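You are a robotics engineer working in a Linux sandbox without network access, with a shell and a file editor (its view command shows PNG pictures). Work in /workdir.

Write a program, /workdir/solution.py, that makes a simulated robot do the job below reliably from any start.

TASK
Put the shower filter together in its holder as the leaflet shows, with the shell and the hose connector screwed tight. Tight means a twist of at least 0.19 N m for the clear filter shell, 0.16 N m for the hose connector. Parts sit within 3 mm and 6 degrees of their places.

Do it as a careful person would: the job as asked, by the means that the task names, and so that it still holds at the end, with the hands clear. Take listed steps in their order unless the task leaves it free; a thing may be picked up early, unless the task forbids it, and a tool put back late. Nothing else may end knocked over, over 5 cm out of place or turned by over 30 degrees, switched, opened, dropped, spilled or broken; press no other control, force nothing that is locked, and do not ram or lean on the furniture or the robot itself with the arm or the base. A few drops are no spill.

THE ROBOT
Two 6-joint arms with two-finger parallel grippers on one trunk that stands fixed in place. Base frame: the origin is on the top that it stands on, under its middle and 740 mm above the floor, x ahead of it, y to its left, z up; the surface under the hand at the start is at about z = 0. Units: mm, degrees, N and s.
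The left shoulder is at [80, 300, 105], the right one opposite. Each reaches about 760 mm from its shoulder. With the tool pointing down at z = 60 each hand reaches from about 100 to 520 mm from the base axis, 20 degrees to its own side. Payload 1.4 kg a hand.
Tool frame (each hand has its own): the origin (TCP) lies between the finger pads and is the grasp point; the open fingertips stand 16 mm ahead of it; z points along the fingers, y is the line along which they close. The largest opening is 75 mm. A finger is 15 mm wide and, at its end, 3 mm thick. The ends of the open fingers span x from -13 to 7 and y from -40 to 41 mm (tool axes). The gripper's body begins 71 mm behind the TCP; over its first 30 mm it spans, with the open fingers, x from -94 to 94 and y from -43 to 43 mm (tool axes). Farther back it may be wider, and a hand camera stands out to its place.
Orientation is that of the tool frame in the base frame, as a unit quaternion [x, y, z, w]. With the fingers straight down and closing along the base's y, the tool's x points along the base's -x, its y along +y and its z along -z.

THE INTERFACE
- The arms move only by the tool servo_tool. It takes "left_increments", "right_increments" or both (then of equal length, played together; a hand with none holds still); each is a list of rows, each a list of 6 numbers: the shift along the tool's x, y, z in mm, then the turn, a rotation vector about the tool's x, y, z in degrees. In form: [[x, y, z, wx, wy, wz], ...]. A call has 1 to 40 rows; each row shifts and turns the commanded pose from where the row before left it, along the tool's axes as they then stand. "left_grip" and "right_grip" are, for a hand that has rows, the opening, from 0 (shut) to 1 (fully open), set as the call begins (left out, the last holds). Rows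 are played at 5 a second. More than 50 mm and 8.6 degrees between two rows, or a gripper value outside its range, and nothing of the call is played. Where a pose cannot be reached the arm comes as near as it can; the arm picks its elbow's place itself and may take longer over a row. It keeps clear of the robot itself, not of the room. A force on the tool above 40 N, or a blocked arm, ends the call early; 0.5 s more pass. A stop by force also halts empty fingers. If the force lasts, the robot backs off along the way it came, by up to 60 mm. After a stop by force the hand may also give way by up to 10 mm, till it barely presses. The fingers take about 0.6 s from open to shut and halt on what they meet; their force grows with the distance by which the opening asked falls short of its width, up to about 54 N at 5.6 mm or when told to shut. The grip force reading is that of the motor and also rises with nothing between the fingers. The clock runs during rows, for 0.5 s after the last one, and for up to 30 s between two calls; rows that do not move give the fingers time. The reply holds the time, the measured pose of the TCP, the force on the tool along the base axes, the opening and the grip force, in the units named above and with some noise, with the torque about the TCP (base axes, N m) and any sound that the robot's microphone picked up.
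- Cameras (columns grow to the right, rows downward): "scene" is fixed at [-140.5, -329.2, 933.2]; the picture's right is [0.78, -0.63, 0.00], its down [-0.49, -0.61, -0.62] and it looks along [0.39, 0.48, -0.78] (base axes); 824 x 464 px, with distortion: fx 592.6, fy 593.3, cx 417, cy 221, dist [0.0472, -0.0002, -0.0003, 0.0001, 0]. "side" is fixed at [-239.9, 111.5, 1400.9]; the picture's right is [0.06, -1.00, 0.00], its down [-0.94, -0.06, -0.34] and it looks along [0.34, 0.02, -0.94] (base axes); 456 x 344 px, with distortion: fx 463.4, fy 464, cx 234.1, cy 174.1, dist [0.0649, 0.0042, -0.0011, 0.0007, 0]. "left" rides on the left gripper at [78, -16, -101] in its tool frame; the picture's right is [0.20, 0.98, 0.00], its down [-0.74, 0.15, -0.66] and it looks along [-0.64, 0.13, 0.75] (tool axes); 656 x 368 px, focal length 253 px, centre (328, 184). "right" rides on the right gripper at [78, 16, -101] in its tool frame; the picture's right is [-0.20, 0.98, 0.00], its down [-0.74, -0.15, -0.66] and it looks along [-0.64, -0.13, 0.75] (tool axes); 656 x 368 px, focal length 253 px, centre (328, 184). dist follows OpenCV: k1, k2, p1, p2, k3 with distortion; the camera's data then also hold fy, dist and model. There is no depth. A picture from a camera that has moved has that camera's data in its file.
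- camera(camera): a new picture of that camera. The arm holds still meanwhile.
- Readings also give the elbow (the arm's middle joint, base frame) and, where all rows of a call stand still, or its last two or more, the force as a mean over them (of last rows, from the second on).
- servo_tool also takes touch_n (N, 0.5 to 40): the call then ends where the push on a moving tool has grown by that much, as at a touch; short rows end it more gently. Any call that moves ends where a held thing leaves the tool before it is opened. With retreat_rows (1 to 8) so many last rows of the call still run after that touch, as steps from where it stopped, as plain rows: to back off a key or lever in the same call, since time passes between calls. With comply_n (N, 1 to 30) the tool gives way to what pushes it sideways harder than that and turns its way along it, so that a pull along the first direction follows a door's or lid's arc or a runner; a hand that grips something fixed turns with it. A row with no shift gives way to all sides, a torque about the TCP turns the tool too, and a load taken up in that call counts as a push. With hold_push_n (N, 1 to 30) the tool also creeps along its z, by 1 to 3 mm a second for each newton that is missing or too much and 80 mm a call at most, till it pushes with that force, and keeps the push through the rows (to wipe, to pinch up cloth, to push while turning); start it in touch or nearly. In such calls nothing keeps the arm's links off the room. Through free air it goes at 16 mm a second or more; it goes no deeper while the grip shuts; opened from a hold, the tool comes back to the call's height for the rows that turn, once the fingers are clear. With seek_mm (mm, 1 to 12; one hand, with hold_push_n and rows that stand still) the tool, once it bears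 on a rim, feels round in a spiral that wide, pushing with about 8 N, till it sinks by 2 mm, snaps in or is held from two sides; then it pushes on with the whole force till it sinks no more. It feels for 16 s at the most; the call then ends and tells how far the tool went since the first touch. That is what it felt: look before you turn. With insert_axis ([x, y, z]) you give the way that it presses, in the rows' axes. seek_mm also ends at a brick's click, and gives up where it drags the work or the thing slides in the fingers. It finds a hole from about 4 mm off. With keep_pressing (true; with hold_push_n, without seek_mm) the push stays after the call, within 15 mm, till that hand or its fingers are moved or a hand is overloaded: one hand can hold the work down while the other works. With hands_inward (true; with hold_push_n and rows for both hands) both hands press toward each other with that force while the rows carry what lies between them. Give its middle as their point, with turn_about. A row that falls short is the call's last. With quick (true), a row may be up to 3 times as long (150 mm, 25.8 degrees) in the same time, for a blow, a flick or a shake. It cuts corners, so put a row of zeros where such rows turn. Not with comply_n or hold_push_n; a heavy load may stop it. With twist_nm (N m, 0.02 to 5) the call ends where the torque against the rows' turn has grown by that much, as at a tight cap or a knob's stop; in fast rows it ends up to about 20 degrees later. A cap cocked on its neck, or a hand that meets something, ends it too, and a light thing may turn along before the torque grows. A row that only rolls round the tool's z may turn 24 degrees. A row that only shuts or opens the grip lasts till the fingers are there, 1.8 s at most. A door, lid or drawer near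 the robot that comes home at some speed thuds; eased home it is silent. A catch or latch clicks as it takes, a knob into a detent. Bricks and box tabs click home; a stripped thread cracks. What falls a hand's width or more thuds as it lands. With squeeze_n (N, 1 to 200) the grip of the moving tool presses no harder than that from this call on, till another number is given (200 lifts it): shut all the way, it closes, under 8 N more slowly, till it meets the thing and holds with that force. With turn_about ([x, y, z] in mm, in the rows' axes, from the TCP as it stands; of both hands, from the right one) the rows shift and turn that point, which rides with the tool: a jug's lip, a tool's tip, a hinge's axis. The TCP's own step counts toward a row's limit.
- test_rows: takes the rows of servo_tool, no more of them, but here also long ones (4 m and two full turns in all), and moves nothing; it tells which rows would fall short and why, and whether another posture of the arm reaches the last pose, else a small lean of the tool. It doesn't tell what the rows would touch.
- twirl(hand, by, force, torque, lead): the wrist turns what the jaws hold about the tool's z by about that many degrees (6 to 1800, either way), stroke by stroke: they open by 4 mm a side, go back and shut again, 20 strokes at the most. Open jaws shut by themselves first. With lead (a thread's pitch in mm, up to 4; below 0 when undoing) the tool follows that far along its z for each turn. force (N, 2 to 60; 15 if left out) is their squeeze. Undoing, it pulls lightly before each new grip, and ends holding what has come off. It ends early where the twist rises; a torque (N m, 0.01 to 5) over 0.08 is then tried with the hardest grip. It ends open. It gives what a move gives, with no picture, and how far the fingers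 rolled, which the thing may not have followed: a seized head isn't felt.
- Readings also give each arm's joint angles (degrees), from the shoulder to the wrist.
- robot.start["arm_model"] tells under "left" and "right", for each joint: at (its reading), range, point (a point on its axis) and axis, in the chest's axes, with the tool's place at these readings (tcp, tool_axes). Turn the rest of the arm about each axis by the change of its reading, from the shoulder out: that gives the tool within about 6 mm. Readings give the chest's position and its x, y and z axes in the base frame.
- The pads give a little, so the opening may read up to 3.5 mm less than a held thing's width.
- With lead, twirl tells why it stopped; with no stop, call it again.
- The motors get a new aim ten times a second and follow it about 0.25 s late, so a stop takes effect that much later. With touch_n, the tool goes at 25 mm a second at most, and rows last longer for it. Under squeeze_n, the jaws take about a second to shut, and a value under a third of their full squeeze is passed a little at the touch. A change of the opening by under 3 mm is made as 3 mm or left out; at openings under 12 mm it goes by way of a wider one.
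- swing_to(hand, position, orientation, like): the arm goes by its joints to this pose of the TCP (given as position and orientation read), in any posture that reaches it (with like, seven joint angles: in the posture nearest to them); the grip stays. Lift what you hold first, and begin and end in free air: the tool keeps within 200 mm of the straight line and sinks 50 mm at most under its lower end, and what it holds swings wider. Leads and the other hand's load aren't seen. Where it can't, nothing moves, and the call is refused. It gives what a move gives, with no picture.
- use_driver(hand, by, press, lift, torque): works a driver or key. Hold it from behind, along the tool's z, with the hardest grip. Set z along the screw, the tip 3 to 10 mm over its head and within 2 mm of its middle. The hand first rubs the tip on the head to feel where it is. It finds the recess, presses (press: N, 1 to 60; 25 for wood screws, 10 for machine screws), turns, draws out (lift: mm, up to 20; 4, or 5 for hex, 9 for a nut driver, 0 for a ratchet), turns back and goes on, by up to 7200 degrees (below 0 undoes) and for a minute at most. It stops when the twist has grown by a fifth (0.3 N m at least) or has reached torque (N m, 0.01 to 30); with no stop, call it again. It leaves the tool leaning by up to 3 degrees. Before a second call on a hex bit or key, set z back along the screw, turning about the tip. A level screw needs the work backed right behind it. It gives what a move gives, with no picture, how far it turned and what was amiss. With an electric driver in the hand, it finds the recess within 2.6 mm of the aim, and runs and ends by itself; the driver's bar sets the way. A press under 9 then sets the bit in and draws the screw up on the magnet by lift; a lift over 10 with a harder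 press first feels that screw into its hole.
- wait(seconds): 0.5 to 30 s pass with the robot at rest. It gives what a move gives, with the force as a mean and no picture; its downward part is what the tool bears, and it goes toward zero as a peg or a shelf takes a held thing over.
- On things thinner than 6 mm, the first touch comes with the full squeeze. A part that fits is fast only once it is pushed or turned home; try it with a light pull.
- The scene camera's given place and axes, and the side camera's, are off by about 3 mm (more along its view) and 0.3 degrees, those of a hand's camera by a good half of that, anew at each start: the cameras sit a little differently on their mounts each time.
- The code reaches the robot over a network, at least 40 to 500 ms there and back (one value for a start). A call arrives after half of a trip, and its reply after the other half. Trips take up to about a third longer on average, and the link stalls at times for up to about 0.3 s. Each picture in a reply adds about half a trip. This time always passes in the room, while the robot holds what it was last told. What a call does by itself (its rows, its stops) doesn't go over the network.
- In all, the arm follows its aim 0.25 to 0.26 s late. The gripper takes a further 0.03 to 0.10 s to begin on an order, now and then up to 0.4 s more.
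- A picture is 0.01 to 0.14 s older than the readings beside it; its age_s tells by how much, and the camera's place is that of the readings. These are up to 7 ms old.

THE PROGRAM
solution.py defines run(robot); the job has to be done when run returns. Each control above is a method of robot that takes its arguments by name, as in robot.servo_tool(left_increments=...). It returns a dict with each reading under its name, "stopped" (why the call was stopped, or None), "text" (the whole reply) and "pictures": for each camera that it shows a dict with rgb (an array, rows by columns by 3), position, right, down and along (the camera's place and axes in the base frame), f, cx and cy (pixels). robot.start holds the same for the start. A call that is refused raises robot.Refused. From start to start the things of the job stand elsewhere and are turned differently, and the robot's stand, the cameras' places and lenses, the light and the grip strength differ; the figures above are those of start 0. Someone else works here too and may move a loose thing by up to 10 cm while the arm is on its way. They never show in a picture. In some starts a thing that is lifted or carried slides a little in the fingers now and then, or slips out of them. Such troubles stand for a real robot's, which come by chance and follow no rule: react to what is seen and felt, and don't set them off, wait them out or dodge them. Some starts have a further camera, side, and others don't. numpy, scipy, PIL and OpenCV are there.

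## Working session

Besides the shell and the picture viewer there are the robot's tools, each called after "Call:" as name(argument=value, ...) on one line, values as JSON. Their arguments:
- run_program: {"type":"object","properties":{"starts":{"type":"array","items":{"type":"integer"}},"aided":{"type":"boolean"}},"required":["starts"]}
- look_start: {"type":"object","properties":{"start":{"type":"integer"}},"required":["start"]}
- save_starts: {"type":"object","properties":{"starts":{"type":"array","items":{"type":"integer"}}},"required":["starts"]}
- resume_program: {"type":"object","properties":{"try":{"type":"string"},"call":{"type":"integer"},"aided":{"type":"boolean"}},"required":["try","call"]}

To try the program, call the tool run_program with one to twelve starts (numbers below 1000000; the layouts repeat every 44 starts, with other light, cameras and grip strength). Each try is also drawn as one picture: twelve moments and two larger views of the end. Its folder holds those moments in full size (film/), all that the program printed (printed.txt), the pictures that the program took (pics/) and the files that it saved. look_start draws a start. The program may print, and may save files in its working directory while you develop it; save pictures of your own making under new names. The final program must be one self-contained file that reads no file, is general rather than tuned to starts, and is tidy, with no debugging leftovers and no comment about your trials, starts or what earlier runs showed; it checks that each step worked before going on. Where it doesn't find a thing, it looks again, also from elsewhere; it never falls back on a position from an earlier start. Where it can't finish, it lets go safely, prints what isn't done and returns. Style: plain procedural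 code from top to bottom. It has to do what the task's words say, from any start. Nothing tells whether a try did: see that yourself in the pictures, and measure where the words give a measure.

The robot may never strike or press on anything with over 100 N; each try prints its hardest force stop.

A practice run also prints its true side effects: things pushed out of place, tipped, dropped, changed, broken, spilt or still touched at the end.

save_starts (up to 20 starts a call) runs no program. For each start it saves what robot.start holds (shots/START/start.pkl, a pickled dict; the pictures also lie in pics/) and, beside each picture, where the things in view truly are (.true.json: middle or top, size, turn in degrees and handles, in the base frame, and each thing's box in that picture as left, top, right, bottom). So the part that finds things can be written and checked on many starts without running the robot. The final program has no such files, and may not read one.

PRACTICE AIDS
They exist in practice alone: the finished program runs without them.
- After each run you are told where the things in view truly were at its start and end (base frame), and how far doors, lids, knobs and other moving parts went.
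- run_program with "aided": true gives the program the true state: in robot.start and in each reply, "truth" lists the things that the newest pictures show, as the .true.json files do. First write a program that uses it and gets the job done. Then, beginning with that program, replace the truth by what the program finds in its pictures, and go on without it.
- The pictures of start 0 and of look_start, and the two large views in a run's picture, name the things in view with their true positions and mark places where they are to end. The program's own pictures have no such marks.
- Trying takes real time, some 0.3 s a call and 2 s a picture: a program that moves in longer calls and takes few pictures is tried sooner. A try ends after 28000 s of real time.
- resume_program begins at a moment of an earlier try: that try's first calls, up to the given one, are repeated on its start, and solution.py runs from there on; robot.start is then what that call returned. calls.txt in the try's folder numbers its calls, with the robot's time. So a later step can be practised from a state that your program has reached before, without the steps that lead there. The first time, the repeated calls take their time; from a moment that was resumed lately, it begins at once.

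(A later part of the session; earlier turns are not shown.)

```bash
cd /workdir; cat > lay.py <<'E'
import json,glob,os,pickle
for s in range(44):
    T={}
    seen={}
    for c in ['scene','side','left','right']:
        f=f'shots/{s}/pics/000_{c}.true.json'
        if os.path.exists(f):
            for t in json.load(open(f))['things']:
                T[t['name']]=t; seen.setdefault(t['name'],'')
                seen[t['name']]+=c[:2]+','
    d=pickle.load(open(f'shots/{s}/start.pkl','rb'))
    print(s, list(d['pictures'].keys()), d['pictures']['scene']['position'], d['pictures']['scene']['rgb'].shape, d['left_position'],d['right_position'])
    for n,t in T.items():
        print('    ',n.ljust(20),t['centre'],t['size'],t['yaw'],t['tilt'],seen[n])
E
python3 lay.py | head -330
```

```text
0 ['scene', 'right', 'left', 'side'] [-140.5 -329.2  933.2] (464, 824, 3) [397.8, 293.1, 113.0] [398.5, -293.9, 121.3]
     filter strainer      [359.0, 153.0, 14.0] [42.0, 42.0, 28.0] -155.0 0 sc,si,le,ri,
     carbon core          [296.0, 243.0, 38.0] [26.0, 26.0, 75.0] 176.0 0 sc,si,le,ri,
     pleated sleeve       [206.0, 249.0, 38.0] [41.0, 41.0, 75.0] -72.0 0 sc,si,le,ri,
     clear filter shell   [288.0, 506.0, 29.0] [59.0, 59.0, 101.0] -24.0 90 sc,si,le,ri,
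     hose connector       [245.0, -168.0, 18.0] [30.0, 30.0, 36.0] -60.0 0 sc,si,le,ri,
     leaflet              [518.0, 42.0, 133.0] [420.0, 193.0, 265.0] -88.0 0 sc,si,le,ri,
1 ['scene', 'right', 'left', 'side'] [-401.8 -473.4  606.8] (464, 824, 3) [398.6, 293.1, 112.7] [397.2, -293.4, 121.9]
     filter strainer      [224.0, -382.0, 14.0] [42.0, 42.0, 28.0] 20.0 0 sc,si,le,ri,
     carbon core          [209.0, 67.0, 38.0] [26.0, 26.0, 75.0] -58.0 0 sc,si,le,ri,
     pleated sleeve       [361.0, -359.0, 38.0] [41.0, 41.0, 75.0] 137.0 0 sc,si,le,ri,
     clear filter shell   [152.0, -99.0, 29.0] [59.0, 59.0, 101.0] -158.0 90 sc,si,le,ri,
     hose connector       [418.0, -282.0, 18.0] [30.0, 30.0, 36.0] -124.0 0 sc,si,le,ri,
     leaflet              [605.0, -121.0, 133.0] [420.0, 193.0, 265.0] -100.0 0 sc,si,le,ri,
2 ['scene', 'right', 'left', 'side'] [-68.8 376.  906. ] (464, 824, 3) [398.0, 294.4, 116.6] [399.0, -294.5, 124.9]
     filter strainer      [216.0, -373.0, 14.0] [42.0, 42.0, 28.0] 1.0 0 sc,si,le,ri,
     carbon core          [306.0, -123.0, 38.0] [26.0, 26.0, 75.0] -140.0 0 sc,si,le,ri,
     pleated sleeve       [298.0, -263.0, 38.0] [41.0, 41.0, 75.0] 92.0 0 sc,si,le,ri,
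     clear filter shell   [263.0, 100.0, 29.0] [59.0, 59.0, 101.0] 141.0 90 sc,si,le,ri,
     hose connector       [43.0, -108.0, 18.0] [30.0, 30.0, 36.0] -85.0 0 sc,si,le,ri,
     leaflet              [500.0, -48.0, 133.0] [420.0, 193.0, 265.0] -85.0 0 sc,si,le,ri,
3 ['scene', 'right', 'left', 'side'] [-236.4 -626.   606.5] (464, 824, 3) [397.8, 293.1, 113.3] [397.9, -294.3, 121.1]
     filter strainer      [115.0, -189.0, 14.0] [42.0, 42.0, 28.0] 133.0 0 sc,si,le,ri,
     carbon core          [358.0, 189.0, 38.0] [26.0, 26.0, 75.0] 177.0 0 sc,si,le,ri,
     pleated sleeve       [354.0, -188.0, 38.0] [41.0, 41.0, 75.0] 168.0 0 sc,si,le,ri,
     clear filter shell   [385.0, 51.0, 29.0] [59.0, 59.0, 101.0] -96.0 90 sc,si,le,ri,
     hose connector       [278.0, 54.0, 18.0] [30.0, 30.0, 36.0] 123.0 0 sc,si,le,ri,
     leaflet              [625.0, -75.0, 133.0] [420.0, 193.0, 265.0] -93.0 0 sc,si,le,ri,
4 ['scene', 'right', 'left', 'side'] [-206.   421.7  903.6] (464, 824, 3) [396.9, 293.7, 112.8] [398.1, -293.3, 121.6]
     filter strainer      [35.0, -95.0, 14.0] [42.0, 42.0, 28.0] 144.0 0 sc,si,le,ri,
     carbon core          [339.0, 107.0, 38.0] [26.0, 26.0, 75.0] -159.0 0 sc,si,le,ri,
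     pleated sleeve       [146.0, -131.0, 38.0] [41.0, 41.0, 75.0] 24.0 0 sc,si,le,ri,
     clear filter shell   [433.0, -39.0, 29.0] [59.0, 59.0, 101.0] -27.0 90 sc,si,le,ri,
     hose connector       [290.0, -94.0, 18.0] [30.0, 30.0, 36.0] -59.0 0 sc,si,le,ri,
     leaflet              [622.0, 40.0, 133.0] [420.0, 193.0, 265.0] -95.0 0 sc,si,le,ri,
5 ['scene', 'right', 'left', 'side'] [ 648.2 -333.   872.1] (464, 824, 3) [396.8, 293.6, 112.7] [398.4, -293.5, 121.4]
     filter strainer      [135.0, 18.0, 14.0] [42.0, 42.0, 28.0] -49.0 0 sc,si,le,ri,
     carbon core          [132.0, 467.0, 38.0] [26.0, 26.0, 75.0] -12.0 0 sc,si,le,ri,
     pleated sleeve       [409.0, -30.0, 38.0] [41.0, 41.0, 75.0] 152.0 0 sc,si,le,ri,
     clear filter shell   [329.0, 365.0, 29.0] [59.0, 59.0, 101.0] 149.0 90 sc,si,le,ri,
     hose connector       [302.0, 135.0, 18.0] [30.0, 30.0, 36.0] 121.0 0 sc,si,le,ri,
     leaflet              [599.0, 138.0, 133.0] [420.0, 193.0, 265.0] -79.0 0 sc,si,le,ri,
6 ['scene', 'right', 'left', 'side'] [ -29.8 -470.5  847.1] (464, 824, 3) [397.8, 293.2, 112.7] [397.6, -293.4, 121.4]
     filter strainer      [274.0, 242.0, 14.0] [42.0, 42.0, 28.0] -8.0 0 sc,si,le,ri,
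     carbon core          [489.0, 251.0, 38.0] [26.0, 26.0, 75.0] -42.0 0 sc,si,le,ri,
     pleated sleeve       [181.0, 46.0, 38.0] [41.0, 41.0, 75.0] -80.0 0 sc,si,le,ri,
     clear filter shell   [341.0, 85.0, 29.0] [59.0, 59.0, 101.0] -68.0 90 sc,si,le,ri,
     hose connector       [314.0, -87.0, 18.0] [30.0, 30.0, 36.0] 6.0 0 sc,si,le,ri,
     leaflet              [523.0, -93.0, 133.0] [420.0, 193.0, 265.0] -90.0 0 sc,si,le,ri,
7 ['scene', 'right', 'left', 'side'] [-327.7 -522.8 1114.9] (464, 824, 3) [397.9, 293.0, 113.3] [398.8, -294.2, 121.4]
     filter strainer      [308.0, 63.0, 14.0] [42.0, 42.0, 28.0] -76.0 0 sc,si,le,ri,
     carbon core          [240.0, -56.0, 38.0] [26.0, 26.0, 75.0] 114.0 0 sc,si,le,ri,
     pleated sleeve       [196.0, -110.0, 38.0] [41.0, 41.0, 75.0] -1.0 0 sc,si,le,ri,
     clear filter shell   [293.0, 228.0, 29.0] [59.0, 59.0, 101.0] -93.0 90 sc,si,le,ri,
     hose connector       [134.0, -25.0, 18.0] [30.0, 30.0, 36.0] -33.0 0 sc,si,le,ri,
     leaflet              [494.0, 52.0, 133.0] [420.0, 193.0, 265.0] -99.0 0 sc,si,le,ri,
8 ['scene', 'right', 'left', 'side'] [ -319.4 -1108.9  1288.6] (464, 824, 3) [398.1, 293.4, 115.0] [398.0, -293.5, 122.6]
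     filter strainer      [295.0, -396.0, 14.0] [42.0, 42.0, 28.0] -29.0 0 sc,si,le,ri,
     carbon core          [374.0, 81.0, 38.0] [26.0, 26.0, 75.0] 138.0 0 sc,si,le,ri,
     pleated sleeve       [204.0, -239.0, 38.0] [41.0, 41.0, 75.0] -4.0 0 sc,si,le,ri,
     clear filter shell   [389.0, 248.0, 29.0] [59.0, 59.0, 101.0] 23.0 90 sc,si,le,ri,
     hose connector       [408.0, -192.0, 18.0] [30.0, 30.0, 36.0] 169.0 0 sc,si,le,ri,
     leaflet              [606.0, 23.0, 133.0] [420.0, 193.0, 265.0] -100.0 0 sc,si,le,ri,
9 ['scene', 'right', 'left', 'side'] [-266.4 -452.2  760.3] (464, 824, 3) [397.0, 293.2, 113.0] [398.6, -294.4, 121.9]
     filter strainer      [155.0, 211.0, 14.0] [42.0, 42.0, 28.0] -99.0 0 sc,si,le,ri,
     carbon core          [250.0, -80.0, 38.0] [26.0, 26.0, 75.0] 106.0 0 sc,si,le,ri,
     pleated sleeve       [346.0, 26.0, 38.0] [41.0, 41.0, 75.0] -12.0 0 sc,si,le,ri,
     clear filter shell   [367.0, 141.0, 29.0] [59.0, 59.0, 101.0] 60.0 90 sc,si,le,ri,
     hose connector       [410.0, -29.0, 18.0] [30.0, 30.0, 36.0] 64.0 0 sc,si,le,ri,
     leaflet              [560.0, 89.0, 133.0] [420.0, 193.0, 265.0] -93.0 0 sc,si,le,ri,
10 ['scene', 'right', 'left', 'side'] [ 615.9 -307.8  927.9] (464, 824, 3) [397.3, 292.6, 112.4] [399.4, -293.7, 121.5]
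     filter strainer      [347.0, 33.0, 14.0] [42.0, 42.0, 28.0] -145.0 0 sc,si,le,ri,
     carbon core          [187.0, 48.0, 38.0] [26.0, 26.0, 75.0] -60.0 0 sc,si,le,ri,
     pleated sleeve       [301.0, -203.0, 38.0] [41.0, 41.0, 75.0] -24.0 0 sc,si,le,ri,
     clear filter shell   [387.0, 202.0, 29.0] [59.0, 59.0, 101.0] -72.0 90 sc,si,le,ri,
     hose connector       [292.0, -102.0, 18.0] [30.0, 30.0, 36.0] -30.0 0 sc,si,le,ri,
     leaflet              [585.0, 191.0, 133.0] [420.0, 193.0, 265.0] -91.0 0 sc,si,le,ri,
11 ['scene', 'right', 'left', 'side'] [-204.8 -384.1  822.1] (464, 824, 3) [397.4, 293.2, 112.7] [398.4, -294.0, 121.4]
     filter strainer      [152.0, -116.0, 14.0] [42.0, 42.0, 28.0] -66.0 0 sc,si,le,ri,
     carbon core          [227.0, 224.0, 38.0] [26.0, 26.0, 75.0] 62.0 0 sc,si,le,ri,
     pleated sleeve       [372.0, -150.0, 38.0] [41.0, 41.0, 75.0] 130.0 0 sc,si,le,ri,
     clear filter shell   [319.0, 267.0, 29.0] [59.0, 59.0, 101.0] 91.0 90 sc,si,le,ri,
     hose connector       [37.0, -153.0, 18.0] [30.0, 30.0, 36.0] -111.0 0 sc,si,le,ri,
     leaflet              [563.0, -92.0, 133.0] [420.0, 193.0, 265.0] -95.0 0 sc,si,le,ri,
12 ['scene', 'right', 'left', 'side'] [-187.1  652.6  766.3] (464, 824, 3) [397.3, 294.2, 112.4] [398.6, -293.4, 121.3]
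     filter strainer      [208.0, -233.0, 14.0] [42.0, 42.0, 28.0] -100.0 0 sc,si,le,ri,
     carbon core          [268.0, 397.0, 38.0] [26.0, 26.0, 75.0] 143.0 0 sc,si,le,ri,
     pleated sleeve       [96.0, 70.0, 38.0] [41.0, 41.0, 75.0] -91.0 0 sc,si,le,ri,
     clear filter shell   [140.0, 159.0, 29.0] [59.0, 59.0, 101.0] -152.0 90 sc,si,le,ri,
     hose connector       [150.0, -10.0, 18.0] [30.0, 30.0, 36.0] -154.0 0 sc,si,le,ri,
     leaflet              [552.0, 151.0, 133.0] [420.0, 193.0, 265.0] -95.0 0 sc,si,le,ri,
13 ['scene', 'right', 'left', 'side'] [-161.9  306.2  860.1] (464, 824, 3) [396.6, 294.0, 104.6] [399.0, -293.9, 120.3]
     filter strainer      [315.0, -73.0, 14.0] [42.0, 42.0, 28.0] -175.0 0 sc,si,le,ri,
     carbon core          [337.0, 218.0, 38.0] [26.0, 26.0, 75.0] -169.0 0 sc,si,le,ri,
     pleated sleeve       [306.0, 126.0, 38.0] [41.0, 41.0, 75.0] 47.0 0 sc,si,le,ri,
     clear filter shell   [159.0, 37.0, 29.0] [59.0, 59.0, 101.0] -140.0 90 sc,si,le,ri,
     hose connector       [212.0, -160.0, 18.0] [30.0, 30.0, 36.0] 175.0 0 sc,si,le,ri,
     leaflet              [613.0, 93.0, 133.0] [420.0, 193.0, 265.0] -80.0 0 sc,si,le,ri,
14 ['scene', 'right', 'left', 'side'] [-79.3 449.3 767.8] (464, 824, 3) [398.5, 293.1, 113.0] [398.6, -293.7, 121.6]
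     filter strainer      [269.0, -97.0, 14.0] [42.0, 42.0, 28.0] -179.0 0 sc,si,le,ri,
     carbon core          [424.0, -43.0, 38.0] [26.0, 26.0, 75.0] -64.0 0 sc,si,le,ri,
     pleated sleeve       [264.0, 190.0, 38.0] [41.0, 41.0, 75.0] -59.0 0 sc,si,le,ri,
     clear filter shell   [387.0, 95.0, 29.0] [59.0, 59.0, 101.0] -99.0 90 sc,si,le,ri,
     hose connector       [288.0, 123.0, 18.0] [30.0, 30.0, 36.0] 98.0 0 sc,si,le,ri,
     leaflet              [564.0, -54.0, 133.0] [420.0, 193.0, 265.0] -91.0 0 sc,si,le,ri,
15 ['scene', 'right', 'left', 'side'] [  -29.8 -1474.9  1148.4] (464, 824, 3) [398.3, 292.3, 113.3] [398.2, -293.1, 121.4]
     filter strainer      [312.0, -28.0, 14.0] [42.0, 42.0, 28.0] -56.0 0 sc,si,le,ri,
     carbon core          [362.0, 58.0, 38.0] [26.0, 26.0, 75.0] -123.0 0 sc,si,le,ri,
     pleated sleeve       [120.0, -471.0, 38.0] [41.0, 41.0, 75.0] -163.0 0 sc,si,le,ri,
     clear filter shell   [405.0, -122.0, 29.0] [59.0, 59.0, 101.0] -14.0 90 sc,si,le,ri,
     hose connector       [174.0, -164.0, 18.0] [30.0, 30.0, 36.0] 157.0 0 sc,si,le,ri,
     leaflet              [581.0, -249.0, 133.0] [420.0, 193.0, 265.0] -91.0 0 sc,si,le,ri,
16 ['scene', 'right', 'left', 'side'] [-258.6 -841.8  928.3] (464, 824, 3) [398.0, 293.5, 112.4] [397.8, -293.1, 121.2]
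     filter strainer      [383.0, -168.0, 14.0] [42.0, 42.0, 28.0] 146.0 0 sc,si,le,ri,
     carbon core          [237.0, 24.0, 38.0] [26.0, 26.0, 75.0] -43.0 0 sc,si,le,ri,
     pleated sleeve       [450.0, 130.0, 38.0] [41.0, 41.0, 75.0] -131.0 0 sc,si,le,ri,
     clear filter shell   [348.0, 209.0, 29.0] [59.0, 59.0, 101.0] 159.0 90 sc,si,le,ri,
     hose connector       [246.0, -76.0, 18.0] [30.0, 30.0, 36.0] -114.0 0 sc,si,le,ri,
     leaflet              [622.0, 145.0, 133.0] [420.0, 193.0, 265.0] -95.0 0 sc,si,le,ri,
17 ['scene', 'right', 'left', 'side'] [-91.1 263.5 840.9] (464, 824, 3) [398.2, 292.5, 112.8] [398.5, -294.1, 121.4]
     filter strainer      [371.0, -177.0, 14.0] [42.0, 42.0, 28.0] -75.0 0 sc,si,le,ri,
     carbon core          [416.0, 100.0, 38.0] [26.0, 26.0, 75.0] -123.0 0 sc,si,le,ri,
     pleated sleeve       [331.0, 56.0, 38.0] [41.0, 41.0, 75.0] -60.0 0 sc,si,le,ri,
     clear filter shell   [293.0, 188.0, 29.0] [59.0, 59.0, 101.0] -106.0 90 sc,si,le,ri,
     hose connector       [152.0, -141.0, 18.0] [30.0, 30.0, 36.0] -148.0 0 sc,si,le,ri,
     leaflet              [622.0, -22.0, 133.0] [420.0, 193.0, 265.0] -81.0 0 sc,si,le,ri,
18 ['scene', 'right', 'left', 'side'] [-173.7 -408.7  801.6] (464, 824, 3) [398.4, 293.1, 112.0] [399.2, -293.7, 121.1]
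     filter strainer      [173.0, 101.0, 14.0] [42.0, 42.0, 28.0] 177.0 0 sc,si,le,ri,
     carbon core          [382.0, 59.0, 38.0] [26.0, 26.0, 75.0] -114.0 0 sc,si,le,ri,
     pleated sleeve       [270.0, -225.0, 38.0] [41.0, 41.0, 75.0] 166.0 0 sc,si,le,ri,
     clear filter shell   [326.0, 296.0, 29.0] [59.0, 59.0, 101.0] 104.0 90 sc,si,le,ri,
     hose connector       [212.0, -150.0, 18.0] [30.0, 30.0, 36.0] 73.0 0 sc,si,le,ri,
     leaflet              [573.0, 54.0, 133.0] [420.0, 193.0, 265.0] -89.0 0 sc,si,le,ri,
19 ['scene', 'right', 'left', 'side'] [-136.5 -534.1  731.2] (464, 824, 3) [395.2, 293.3, 118.1] [399.2, -293.2, 120.9]
     filter strainer      [168.0, 40.0, 14.0] [42.0, 42.0, 28.0] 46.0 0 sc,si,le,ri,
     carbon core          [461.0, 283.0, 38.0] [26.0, 26.0, 75.0] -155.0 0 sc,si,le,ri,
     pleated sleeve       [182.0, -215.0, 38.0] [41.0, 41.0, 75.0] -66.0 0 sc,si,le,ri,
     clear filter shell   [328.0, 167.0, 29.0] [59.0, 59.0, 101.0] 100.0 90 sc,si,le,ri,
     hose connector       [178.0, -123.0, 18.0] [30.0, 30.0, 36.0] 13.0 0 sc,si,le,ri,
     leaflet              [627.0, 80.0, 133.0] [420.0, 193.0, 265.0] -84.0 0 sc,si,le,ri,
20 ['scene', 'right', 'left', 'side'] [-197.   489.7  753.3] (464, 824, 3) [397.9, 293.2, 113.3] [398.8, -293.4, 121.4]
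     filter strainer      [190.0, -96.0, 14.0] [42.0, 42.0, 28.0] 149.0 0 sc,si,le,ri,
     carbon core          [308.0, -149.0, 38.0] [26.0, 26.0, 75.0] 74.0 0 sc,si,le,ri,
     pleated sleeve       [385.0, 34.0, 38.0] [41.0, 41.0, 75.0] 91.0 0 sc,si,le,ri,
     clear filter shell   [325.0, 161.0, 29.0] [59.0, 59.0, 101.0] -165.0 90 sc,si,le,ri,
     hose connector       [386.0, -199.0, 18.0] [30.0, 30.0, 36.0] -47.0 0 sc,si,le,ri,
     leaflet              [600.0, -77.0, 133.0] [420.0, 193.0, 265.0] -81.0 0 sc,si,le,ri,
21 ['scene', 'right', 'left', 'side'] [-315.4 -526.4  729.5] (464, 824, 3) [397.2, 293.3, 116.9] [397.4, -293.7, 123.7]
     filter strainer      [130.0, 119.0, 14.0] [42.0, 42.0, 28.0] 127.0 0 sc,si,le,ri,
     carbon core          [231.0, 26.0, 38.0] [26.0, 26.0, 75.0] 152.0 0 sc,si,le,ri,
     pleated sleeve       [255.0, 166.0, 38.0] [41.0, 41.0, 75.0] -124.0 0 sc,si,le,ri,
     clear filter shell   [341.0, 276.0, 29.0] [59.0, 59.0, 101.0] 31.0 90 sc,si,le,ri,
     hose connector       [131.0, -143.0, 18.0] [30.0, 30.0, 36.0] 78.0 0 sc,si,le,ri,
     leaflet              [604.0, 174.0, 133.0] [420.0, 193.0, 265.0] -91.0 0 sc,si,le,ri,
22 ['scene', 'right', 'left', 'side'] [-91.2 506.4 744.4] (464, 824, 3) [398.8, 292.4, 112.5] [398.9, -294.0, 120.8]
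     filter strainer      [203.0, -232.0, 14.0] [42.0, 42.0, 28.0] -28.0 0 sc,si,le,ri,
     carbon core          [333.0, 180.0, 38.0] [26.0, 26.0, 75.0] 69.0 0 sc,si,le,ri,
     pleated sleeve       [342.0, -332.0, 38.0] [41.0, 41.0, 75.0] -29.0 0 sc,si,le,ri,
     clear filter shell   [189.0, 159.0, 29.0] [59.0, 59.0, 101.0] 81.0 90 sc,si,le,ri,
     hose connector       [371.0, -181.0, 18.0] [30.0, 30.0, 36.0] 78.0 0 sc,si,le,ri,
     leaflet              [619.0, -119.0, 133.0] [420.0, 193.0, 265.0] -95.0 0 sc,si,le,ri,
23 ['scene', 'right', 'left', 'side'] [ 605.9 -468.1  839.4] (464, 824, 3) [397.4, 293.4, 113.2] [398.9, -293.5, 121.5]
     filter strainer      [228.0, 220.0, 14.0] [42.0, 42.0, 28.0] -47.0 0 sc,si,le,ri,
     carbon core          [378.0, 231.0, 38.0] [26.0, 26.0, 75.0] -8.0 0 sc,si,le,ri,
     pleated sleeve       [378.0, 58.0, 38.0] [41.0, 41.0, 75.0] 70.0 0 sc,si,le,ri,
     clear filter shell   [197.0, 41.0, 29.0] [59.0, 59.0, 101.0] 136.0 90 sc,si,le,ri,
     hose connector       [379.0, -95.0, 18.0] [30.0, 30.0, 36.0] -166.0 0 sc,si,le,ri,
     leaflet              [605.0, 161.0, 133.0] [420.0, 193.0, 265.0] -88.0 0 sc,si,le,ri,
24 ['scene', 'right', 'left', 'side'] [-165.3 -589.3  683.1] (464, 824, 3) [396.7, 293.4, 112.6] [398.8, -294.0, 120.9]
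     filter strainer      [227.0, -42.0, 14.0] [42.0, 42.0, 28.0] -125.0 0 sc,si,le,ri,
     carbon core          [315.0, 74.0, 38.0] [26.0, 26.0, 75.0] 162.0 0 sc,si,le,ri,
     pleated sleeve       [172.0, 87.0, 38.0] [41.0, 41.0, 75.0] -178.0 0 sc,si,le,ri,
     clear filter shell   [300.0, 245.0, 29.0] [59.0, 59.0, 101.0] 176.0 90 sc,si,le,ri,
     hose connector       [318.0, 2.0, 18.0] [30.0, 30.0, 36.0] -109.0 0 sc,si,le,ri,
     leaflet              [499.0, 85.0, 133.0] [420.0, 193.0, 265.0] -100.0 0 sc,si,le,ri,
25 ['scene', 'right', 'left', 'side'] [ -26.4 -617.3  681.9] (464, 824, 3) [398.2, 293.5, 113.3] [398.7, -293.8, 121.8]
     filter strainer      [217.0, 81.0, 14.0] [42.0, 42.0, 28.0] -86.0 0 sc,si,le,ri,
     carbon core          [329.0, 44.0, 38.0] [26.0, 26.0, 75.0] -167.0 0 sc,si,le,ri,
     pleated sleeve       [164.0, -93.0, 38.0] [41.0, 41.0, 75.0] -69.0 0 sc,si,le,ri,
     clear filter shell   [333.0, 261.0, 29.0] [59.0, 59.0, 101.0] 165.0 90 sc,si,le,ri,
     hose connector       [262.0, -216.0, 18.0] [30.0, 30.0, 36.0] 120.0 0 sc,si,le,ri,
     leaflet              [564.0, 28.0, 133.0] [420.0, 193.0, 265.0] -95.0 0 sc,si,le,ri,
26 ['scene', 'right', 'left', 'side'] [-406.9 -846.7 1406.4] (464, 824, 3) [397.7, 292.6, 114.2] [398.3, -293.2, 122.3]
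     filter strainer      [159.0, -85.0, 14.0] [42.0, 42.0, 28.0] -107.0 0 sc,si,le,ri,
     carbon core          [316.0, 249.0, 38.0] [26.0, 26.0, 75.0] -128.0 0 sc,si,le,ri,
     pleated sleeve       [239.0, -201.0, 38.0] [41.0, 41.0, 75.0] -158.0 0 sc,si,le,ri,
     clear filter shell   [297.0, 157.0, 29.0] [59.0, 59.0, 101.0] -119.0 90 sc,si,le,ri,
     hose connector       [320.0, -264.0, 18.0] [30.0, 30.0, 36.0] -131.0 0 sc,si,le,ri,
     leaflet              [635.0, 38.0, 133.0] [420.0, 193.0, 265.0] -97.0 0 sc,si,le,ri,
27 ['scene', 'right', 'left', 'side'] [-216.7  377.4  752. ] (464, 824, 3) [397.4, 293.2, 113.5] [399.2, -294.1, 121.3]
     filter strainer      [251.0, -180.0, 14.0] [42.0, 42.0, 28.0] 50.0 0 sc,si,le,ri,
     carbon core          [233.0, 183.0, 38.0] [26.0, 26.0, 75.0] -113.0 0 sc,si,le,ri,
     pleated sleeve       [250.0, -48.0, 38.0] [41.0, 41.0, 75.0] 142.0 0 sc,si,le,ri,
     clear filter shell   [432.0, 32.0, 29.0] [59.0, 59.0, 101.0] -19.0 90 sc,si,le,ri,
     hose connector       [396.0, -88.0, 18.0] [30.0, 30.0, 36.0] -139.0 0 sc,si,le,ri,
     leaflet              [627.0, 107.0, 133.0] [420.0, 193.0, 265.0] -83.0 0 sc,si,le,ri,
28 ['scene', 'right', 'left', 'side'] [-355.7  591.2 1019.7] (464, 824, 3) [398.4, 293.3, 113.4] [397.2, -294.4, 122.0]
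     filter strainer      [380.0, -255.0, 14.0] [42.0, 42.0, 28.0] 13.0 0 sc,si,le,ri,
     carbon core          [218.0, 87.0, 38.0] [26.0, 26.0, 75.0] 0.0 0 sc,si,le,ri,
     pleated sleeve       [340.0, -127.0, 38.0] [41.0, 41.0, 75.0] 124.0 0 sc,si,le,ri,
     clear filter shell   [412.0, 43.0, 29.0] [59.0, 59.0, 101.0] -2.0 90 sc,si,le,ri,
     hose connector       [226.0, -23.0, 18.0] [30.0, 30.0, 36.0] 120.0 0 sc,si,le,ri,
     leaflet              [594.0, -4.0, 133.0] [420.0, 193.0, 265.0] -90.0 0 sc,si,le,ri,
29 ['scene', 'right', 'left', 'side'] [-369.3  385.4 1097.4] (464, 824, 3) [397.9, 294.5, 108.6] [398.3, -294.2, 125.6]
     filter strainer      [416.0, -187.0, 14.0] [42.0, 42.0, 28.0] -102.0 0 sc,si,le,ri,
     carbon core          [341.0, 207.0, 38.0] [26.0, 26.0, 75.0] -18.0 0 sc,si,le,ri,
     pleated sleeve       [289.0, -50.0, 38.0] [41.0, 41.0, 75.0] -122.0 0 sc,si,le,ri,
     clear filter shell   [190.0, 194.0, 29.0] [59.0, 59.0, 101.0] 34.0 90 sc,si,le,ri,
     hose connector       [222.0, -46.0, 18.0] [30.0, 30.0, 36.0] 131.0 0 sc,si,le,ri,
     leaflet              [609.0, 83.0, 133.0] [420.0, 193.0, 265.0] -78.0 0 sc,si,le,ri,
30 ['scene', 'right', 'left', 'side'] [-258.4 -362.7  800. ] (464, 824, 3) [398.1, 293.2, 112.9] [398.7, -293.6, 121.3]
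     filter strainer      [332.0, -13.0, 14.0] [42.0, 42.0, 28.0] 106.0 0 sc,si,le,ri,
     carbon core          [141.0, 51.0, 38.0] [26.0, 26.0, 75.0] 69.0 0 sc,si,le,ri,
     pleated sleeve       [209.0, -191.0, 38.0] [41.0, 41.0, 75.0] -43.0 0 sc,si,le,ri,
     clear filter shell   [277.0, 270.0, 29.0] [59.0, 59.0, 101.0] 138.0 90 sc,si,le,ri,
     hose connector       [202.0, -86.0, 18.0] [30.0, 30.0, 36.0] -101.0 0 sc,si,le,ri,
     leaflet              [551.0, 42.0, 133.0] [420.0, 193.0, 265.0] -97.0 0 sc,si,le,ri,
31 ['scene', 'right', 'left', 'side'] [ 614.1 -176.2  892.5] (464, 824, 3) [397.9, 293.1, 112.9] [398.7, -293.9, 121.7]
     filter strainer      [262.0, -277.0, 14.0] [42.0, 42.0, 28.0] -180.0 0 sc,si,le,ri,
     carbon core          [249.0, 1.0, 38.0] [26.0, 26.0, 75.0] -55.0 0 sc,si,le,ri,
     pleated sleeve       [106.0, -58.0, 38.0] [41.0, 41.0, 75.0] -154.0 0 sc,si,le,ri,
     clear filter shell   [232.0, 202.0, 29.0] [59.0, 59.0, 101.0] -164.0 90 sc,si,le,ri,
     hose connector       [265.0, -71.0, 18.0] [30.0, 30.0, 36.0] 174.0 0 sc,si,le,ri,
     leaflet              [488.0, 63.0, 133.0] [420.0, 193.0, 265.0] -108.0 0 sc,si,le,ri,
32 ['scene', 'right', 'left', 'side'] [-174.4  490.7  703.8] (464, 824, 3) [397.2, 293.4, 112.4] [398.2, -293.4, 121.3]
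     filter strainer      [226.0, 148.0, 14.0] [42.0, 42.0, 28.0] -165.0 0 sc,si,le,ri,
     carbon core          [267.0, -106.0, 38.0] [26.0, 26.0, 75.0] 97.0 0 sc,si,le,ri,
     pleated sleeve       [397.0, 41.0, 38.0] [41.0, 41.0, 75.0] -71.0 0 sc,si,le,ri,
     clear filter shell   [398.0, -133.0, 29.0] [59.0, 59.0, 101.0] 176.0 90 sc,si,le,ri,
     hose connector       [190.0, -144.0, 18.0] [30.0, 30.0, 36.0] -37.0 0 sc,si,le,ri,
     leaflet              [635.0, 58.0, 133.0] [420.0, 193.0, 265.0] -89.0 0 sc,si,le,ri,
33 ['scene', 'right', 'left', 'side'] [-236.7 -779.9  977.5] (464, 824, 3) [397.9, 293.4, 112.2] [398.8, -292.9, 120.5]
     filter strainer      [379.0, 116.0, 14.0] [42.0, 42.0, 28.0] -74.0 0 sc,si,le,ri,
     carbon core          [196.0, 162.0, 38.0] [26.0, 26.0, 75.0] -162.0 0 sc,si,le,ri,
     pleated sleeve       [211.0, 23.0, 38.0] [41.0, 41.0, 75.0] 115.0 0 sc,si,le,ri,
     clear filter shell   [328.0, 237.0, 29.0] [59.0, 59.0, 101.0] 94.0 90 sc,si,le,ri,
     hose connector       [189.0, -55.0, 18.0] [30.0, 30.0, 36.0] 48.0 0 sc,si,le,ri,
     leaflet              [620.0, 71.0, 133.0] [420.0, 193.0, 265.0] -94.0 0 sc,si,le,ri,
34 ['scene', 'right', 'left', 'side'] [ 603.5 -380.8  808.9] (464, 824, 3) [396.9, 293.5, 109.7] [398.3, -293.5, 121.3]
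     filter strainer      [351.0, 33.0, 14.0] [42.0, 42.0, 28.0] -34.0 0 sc,si,le,ri,
     carbon core          [239.0, 119.0, 38.0] [26.0, 26.0, 75.0] 13.0 0 sc,si,le,ri,
     pleated sleeve       [311.0, -132.0, 38.0] [41.0, 41.0, 75.0] 94.0 0 sc,si,le,ri,
     clear filter shell   [217.0, 321.0, 29.0] [59.0, 59.0, 101.0] 96.0 90 sc,si,le,ri,
     hose connector       [125.0, -109.0, 18.0] [30.0, 30.0, 36.0] -84.0 0 sc,si,le,ri,
     leaflet              [517.0, 12.0, 133.0] [420.0, 193.0, 265.0] -88.0 0 sc,si,le,ri,
35 ['scene', 'right', 'left', 'side'] [-234.2  363.   781.8] (464, 824, 3) [397.4, 293.6, 112.5] [397.4, -293.5, 121.3]
     filter strainer      [231.0, -6.0, 14.0] [42.0, 42.0, 28.0] -73.0 0 sc,si,le,ri,
     carbon core          [168.0, 73.0, 38.0] [26.0, 26.0, 75.0] -116.0 0 sc,si,le,ri,
     pleated sleeve       [233.0, -162.0, 38.0] [41.0, 41.0, 75.0] 107.0 0 sc,si,le,ri,
     clear filter shell   [335.0, 186.0, 29.0] [59.0, 59.0, 101.0] 143.0 90 sc,si,le,ri,
     hose connector       [269.0, -68.0, 18.0] [30.0, 30.0, 36.0] 100.0 0 sc,si,le,ri,
     leaflet              [571.0, -6.0, 133.0] [420.0, 193.0, 265.0] -81.0 0 sc,si,le,ri,
36 ['scene', 'right', 'left', 'side'] [-321.   644.   688.1] (464, 824, 3) [397.0, 293.1, 113.2] [397.8, -293.7, 122.0]
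     filter strainer      [279.0, 3.0, 14.0] [42.0, 42.0, 28.0] 116.0 0 sc,si,le,ri,
     carbon core          [393.0, 328.0, 38.0] [26.0, 26.0, 75.0] 160.0 0 sc,si,le,ri,
     pleated sleeve       [332.0, -213.0, 38.0] [41.0, 41.0, 75.0] 45.0 0 sc,si,le,ri,
     clear filter shell   [12.0, 135.0, 29.0] [59.0, 59.0, 101.0] -70.0 90 sc,si,le,ri,
     hose connector       [258.0, -180.0, 18.0] [30.0, 30.0, 36.0] 39.0 0 sc,si,le,ri,
     leaflet              [527.0, 72.0, 133.0] [420.0, 193.0, 265.0] -86.0 0 sc,si,le,ri,
37 ['scene', 'right', 'left', 'side'] [-121.4  673.7  616.8] (464, 824, 3) [398.1, 293.2, 112.4] [398.9, -293.7, 121.0]
     filter strainer      [304.0, 30.0, 14.0] [42.0, 42.0, 28.0] 3.0 0 sc,si,le,ri,
     carbon core          [395.0, 190.0, 38.0] [26.0, 26.0, 75.0] -178.0 0 sc,si,le,ri,
     pleated sleeve       [287.0, -126.0, 38.0] [41.0, 41.0, 75.0] 132.0 0 sc,si,le,ri,
     clear filter shell   [269.0, 322.0, 29.0] [59.0, 59.0, 101.0] -122.0 90 sc,si,le,ri,
     hose connector       [209.0, -196.0, 18.0] [30.0, 30.0, 36.0] -129.0 0 sc,si,le,ri,
     leaflet              [623.0, 151.0, 133.0] [420.0, 193.0, 265.0] -96.0 0 sc,si,le,ri,
38 ['scene', 'right', 'left', 'side'] [-310.1 -950.2  933.3] (464, 824, 3) [395.5, 293.1, 114.3] [398.0, -293.8, 121.0]
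     filter strainer      [357.0, -3.0, 14.0] [42.0, 42.0, 28.0] 54.0 0 sc,si,le,ri,
     carbon core          [273.0, 179.0, 38.0] [26.0, 26.0, 75.0] -121.0 0 sc,si,le,ri,
     pleated sleeve       [391.0, -174.0, 38.0] [41.0, 41.0, 75.0] -118.0 0 sc,si,le,ri,
     clear filter shell   [215.0, -25.0, 29.0] [59.0, 59.0, 101.0] -81.0 90 sc,si,le,ri,
     hose connector       [290.0, -279.0, 18.0] [30.0, 30.0, 36.0] 57.0 0 sc,si,le,ri,
     leaflet              [603.0, -293.0, 133.0] [420.0, 193.0, 265.0] -94.0 0 sc,si,le,ri,
39 ['scene', 'right', 'left', 'side'] [-446.3 -947.5 1175. ] (464, 824, 3) [397.6, 293.1, 112.7] [397.8, -292.8, 121.4]
     filter strainer      [431.0, 48.0, 14.0] [42.0, 42.0, 28.0] -92.0 0 sc,si,le,ri,
     carbon core          [446.0, 116.0, 38.0] [26.0, 26.0, 75.0] 123.0 0 sc,si,le,ri,
     pleated sleeve       [278.0, -143.0, 38.0] [41.0, 41.0, 75.0] -166.0 0 sc,si,le,ri,
     clear filter shell   [281.0, 355.0, 29.0] [59.0, 59.0, 101.0] -136.0 90 sc,si,le,ri,
     hose connector       [341.0, -203.0, 18.0] [30.0, 30.0, 36.0] -6.0 0 sc,si,le,ri,
     leaflet              [618.0, 99.0, 133.0] [420.0, 193.0, 265.0] -81.0 0 sc,si,le,ri,
40 ['scene', 'right', 'left', 'side'] [-716.6 -763.  1343.5] (464, 824, 3) [398.2, 294.0, 112.4] [398.1, -293.7, 121.9]
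     filter strainer      [274.0, -83.0, 14.0] [42.0, 42.0, 28.0] 57.0 0 sc,si,le,ri,
     carbon core          [320.0, 118.0, 38.0] [26.0, 26.0, 75.0] -134.0 0 sc,si,le,ri,
     pleated sleeve       [130.0, -101.0, 38.0] [41.0, 41.0, 75.0] 178.0 0 sc,si,le,ri,
     clear filter shell   [367.0, 215.0, 29.0] [59.0, 59.0, 101.0] -33.0 90 sc,si,le,ri,
     hose connector       [318.0, -259.0, 18.0] [30.0, 30.0, 36.0] 57.0 0 sc,si,le,ri,
     leaflet              [576.0, 128.0, 133.0] [420.0, 193.0, 265.0] -97.0 0 sc,si,le,ri,
41 ['scene', 'right', 'left', 'side'] [-120.6 -347.2  777.8] (464, 824, 3) [397.8, 293.6, 113.5] [398.0, -294.4, 121.5]
     filter strainer      [323.0, -157.0, 14.0] [42.0, 42.0, 28.0] 77.0 0 sc,si,le,ri,
     carbon core          [336.0, 212.0, 38.0] [26.0, 26.0, 75.0] -140.0 0 sc,si,le,ri,
     pleated sleeve       [439.0, -141.0, 38.0] [41.0, 41.0, 75.0] 172.0 0 sc,si,le,ri,
     clear filter shell   [393.0, 319.0, 29.0] [59.0, 59.0, 101.0] -142.0 90 sc,si,le,ri,
     hose connector       [392.0, 34.0, 18.0] [30.0, 30.0, 36.0] -180.0 0 sc,si,le,ri,
     leaflet              [622.0, -44.0, 133.0] [420.0, 193.0, 265.0] -97.0 0 sc,si,le,ri,
42 ['scene', 'right', 'left', 'side'] [-219.9 -447.8  788.3] (464, 824, 3) [398.2, 293.0, 113.3] [398.7, -293.1, 121.3]
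     filter strainer      [134.0, -202.0, 14.0] [42.0, 42.0, 28.0] -162.0 0 sc,si,le,ri,
     carbon core          [275.0, 18.0, 38.0] [26.0, 26.0, 75.0] -78.0 0 sc,si,le,ri,
     pleated sleeve       [350.0, -271.0, 38.0] [41.0, 41.0, 75.0] -36.0 0 sc,si,le,ri,
     clear filter shell   [190.0, 197.0, 29.0] [59.0, 59.0, 101.0] -34.0 90 sc,si,le,ri,
     hose connector       [346.0, -172.0, 18.0] [30.0, 30.0, 36.0] -168.0 0 sc,si,le,ri,
     leaflet              [526.0, 39.0, 133.0] [420.0, 193.0, 265.0] -98.0 0 sc,si,le,ri,
43 ['scene', 'right', 'left', 'side'] [ -616.1 -1420.4  1426.3] (464, 824, 3) [397.4, 292.8, 103.7] [398.0, -292.8, 123.0]
     filter strainer      [288.0, 137.0, 14.0] [42.0, 42.0, 28.0] 82.0 0 sc,si,le,ri,
     carbon core          [309.0, 332.0, 38.0] [26.0, 26.0, 75.0] -131.0 0 sc,si,le,ri,
     pleated sleeve       [229.0, -85.0, 38.0] [41.0, 41.0, 75.0] 79.0 0 sc,si,le,ri,
     clear filter shell   [269.0, 227.0, 29.0] [59.0, 59.0, 101.0] -157.0 90 sc,si,le,ri,
     hose connector       [337.0, -146.0, 18.0] [30.0, 30.0, 36.0] -13.0 0 sc,si,le,ri,
     leaflet              [548.0, 147.0, 133.0] [420.0, 193.0, 265.0] -86.0 0 sc,si,le,ri,
```

```bash
cd /workdir; cat > mont.py <<'E'
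import sys,cv2,numpy as np
def mont(files,out,cols=2,scale=1.0,labels=None):
    ims=[]
    for i,f in enumerate(files):
        im=cv2.imread(f) if isinstance(f,str) else f
        if scale!=1: im=cv2.resize(im,None,fx=scale,fy=scale,interpolation=cv2.INTER_AREA if scale<1 else cv2.INTER_CUBIC)
        im=im.copy()
        lab=labels[i] if labels else (f[-30:] if isinstance(f,str) else str(i))
        cv2.putText(im,lab,(4,14),cv2.FONT_HERSHEY_SIMPLEX,0.45,(0,255,255),1)
        ims.append(im)
    h=max(i.shape[0] for i in ims); w=max(i.shape[1] for i in ims)
    rows=(len(ims)+cols-1)//cols
    M=np.zeros((rows*h,cols*w,3),np.uint8)
    for k,im in enumerate(ims):
        r,c=divmod(k,cols); M[r*h:r*h+im.shape[0],c*w:c*w+im.shape[1]]=im
    cv2.imwrite(out,M)
if __name__=='__main__':
    mont(sys.argv[4:],sys.argv[1],int(sys.argv[2]),float(sys.argv[3]))
E
mkdir -p v; python3 mont.py v/a.png 2 1 shots/{1,2,3,4,5,8}/pics/000_scene.png; python3 mont.py v/b.png 4 1 shots/{1,2,3,4,5,6,7,8,9,10,11,12}/pics/000_side.png
python3 - <<'E'
import pickle,numpy as np
for s in range(44):
    d=pickle.load(open(f'/workdir/shots/{s}/start.pkl','rb'))
    p=d['pictures']
    print(s,p['scene']['f'],p['side']['f'],p['side']['position'],p['side']['rgb'].shape,p['left']['f'],p['left']['rgb'].shape, d['chest position'])
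E
```

```text
0 592.6 463.4 [-239.9  111.5 1400.9] (344, 456, 3) 253.2 (368, 656, 3) [0.1, 0.1, 105.2]
1 639.4 428.4 [ 139.1  143.  1022. ] (344, 456, 3) 253.2 (368, 656, 3) [0.0, 0.0, 105.2]
2 639.4 463.4 [-271.4 -182.9 1315.7] (344, 456, 3) 253.2 (368, 656, 3) [-0.0, 0.1, 105.0]
3 639.4 399.1 [2.0000e-01 7.2800e+01 1.0361e+03] (344, 456, 3) 253.2 (368, 656, 3) [-0.2, 0.1, 105.1]
4 639.4 323.2 [-120.9 -206.6 1026.6] (344, 456, 3) 253.2 (368, 656, 3) [0.1, -0.1, 105.1]
5 503.4 399.8 [ -22.6 -148.9 1046.1] (344, 456, 3) 253.2 (368, 656, 3) [-0.1, 0.1, 105.0]
6 639.4 463.4 [-167.5  -31.8 1322.4] (344, 456, 3) 253.2 (368, 656, 3) [-0.2, -0.0, 105.0]
7 639.4 463.4 [-124.5   96.1  954.5] (344, 456, 3) 253.2 (368, 656, 3) [0.1, -0.1, 105.1]
8 639.4 407.0 [ 17.1 168.4 995.4] (344, 456, 3) 253.2 (368, 656, 3) [0.0, 0.1, 105.0]
9 639.4 362.1 [ 238.8 -114.6 1040. ] (344, 456, 3) 253.2 (368, 656, 3) [-0.2, -0.1, 105.1]
10 639.4 463.4 [ -89.6  416.4 1342.7] (344, 456, 3) 253.2 (368, 656, 3) [0.1, -0.0, 105.1]
11 558.8 463.4 [ -91.3   67.6 1350.9] (344, 456, 3) 253.2 (368, 656, 3) [-0.2, -0.0, 105.1]
12 610.3 402.5 [ -94.4   16.7 1047.8] (344, 456, 3) 253.2 (368, 656, 3) [-0.0, -0.0, 105.0]
13 639.4 402.1 [ 280.  -134.4 1012.1] (344, 456, 3) 253.2 (368, 656, 3) [0.0, -0.1, 105.1]
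14 639.4 319.5 [331.9 -85.6 981. ] (344, 456, 3) 253.2 (368, 656, 3) [-0.0, 0.1, 104.9]
15 639.4 328.3 [  39.5 -233.8 1110.6] (344, 456, 3) 253.2 (368, 656, 3) [-0.0, -0.1, 105.0]
16 639.4 444.1 [ 428.9 -255.  1024.6] (344, 456, 3) 253.2 (368, 656, 3) [-0.0, -0.1, 105.0]
17 596.6 348.8 [ 487.4 -111.1  962.7] (344, 456, 3) 253.2 (368, 656, 3) [-0.0, -0.0, 105.0]
18 611.4 463.4 [-168.5  -44.1 1323.7] (344, 456, 3) 253.2 (368, 656, 3) [0.0, -0.3, 105.1]
19 608.4 403.1 [-67.8 108.4 977.8] (344, 456, 3) 253.2 (368, 656, 3) [0.1, -0.2, 104.9]
20 639.4 463.4 [-143.3 -131.2 1336.9] (344, 456, 3) 253.2 (368, 656, 3) [-0.2, -0.2, 105.0]
21 639.4 373.5 [  25.5   85.3 1094.4] (344, 456, 3) 253.2 (368, 656, 3) [0.0, 0.0, 105.0]
22 557.6 322.3 [ 105.4   -6.6 1022.1] (344, 456, 3) 253.2 (368, 656, 3) [-0.1, -0.2, 104.9]
23 639.4 463.4 [  14.2 -243.4 1015.3] (344, 456, 3) 253.2 (368, 656, 3) [-0.0, 0.1, 104.9]
24 639.4 456.9 [-123.1  141.2  965.1] (344, 456, 3) 253.2 (368, 656, 3) [-0.0, 0.0, 105.0]
25 597.4 371.9 [-63.4 -15.6 973.8] (344, 456, 3) 253.2 (368, 656, 3) [-0.1, 0.1, 105.3]
26 639.4 330.5 [  20.3  -53.2 1027.7] (344, 456, 3) 253.2 (368, 656, 3) [-0.0, -0.1, 105.1]
27 639.4 312.3 [ 114.5  -95.6 1004.3] (344, 456, 3) 253.2 (368, 656, 3) [0.1, 0.1, 104.9]
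28 639.4 390.1 [ 102.1    1.1 1008.1] (344, 456, 3) 253.2 (368, 656, 3) [-0.0, -0.0, 104.9]
29 639.4 354.5 [103.4 -37.  988.8] (344, 456, 3) 253.2 (368, 656, 3) [-0.1, -0.2, 105.0]
30 639.4 463.4 [-125.4    5.1 1343.6] (344, 456, 3) 253.2 (368, 656, 3) [0.0, 0.0, 105.1]
31 578.3 463.4 [ -74.1   29.  1018.6] (344, 456, 3) 253.2 (368, 656, 3) [0.1, 0.1, 105.1]
32 639.4 394.6 [ 26.6  -8.5 991.3] (344, 456, 3) 253.2 (368, 656, 3) [0.1, 0.1, 105.0]
33 639.4 463.4 [  83.5 -193.8 1011.7] (344, 456, 3) 253.2 (368, 656, 3) [0.0, -0.1, 105.0]
34 534.5 463.4 [-139.3  -69.4 1342.1] (344, 456, 3) 253.2 (368, 656, 3) [0.1, -0.0, 105.1]
35 639.4 401.2 [  96.7 -308.9  946.7] (344, 456, 3) 253.2 (368, 656, 3) [-0.1, 0.1, 104.8]
36 639.4 463.4 [ -50.1 -181.1 1054.4] (344, 456, 3) 253.2 (368, 656, 3) [-0.2, -0.0, 104.9]
37 621.2 392.9 [-319.5 -538.6  393.1] (344, 456, 3) 253.2 (368, 656, 3) [-0.0, -0.1, 105.1]
38 639.4 463.4 [ -80.1  -52.6 1428. ] (344, 456, 3) 253.2 (368, 656, 3) [-0.0, 0.0, 104.9]
39 639.4 354.1 [  75.3 -129.2  981.2] (344, 456, 3) 253.2 (368, 656, 3) [-0.1, 0.1, 104.8]
40 639.4 360.6 [-106.  -102.8 1039.4] (344, 456, 3) 253.2 (368, 656, 3) [0.0, 0.1, 105.0]
41 639.4 463.4 [ -81.8  -27.2 1294.8] (344, 456, 3) 253.2 (368, 656, 3) [-0.1, -0.2, 105.0]
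42 639.4 351.9 [ 150.3  127.8 1021.5] (344, 456, 3) 253.2 (368, 656, 3) [-0.1, 0.1, 104.9]
43 639.4 422.4 [   6.8 -214.3  957.2] (344, 456, 3) 253.2 (368, 656, 3) [0.1, -0.1, 105.0]
```

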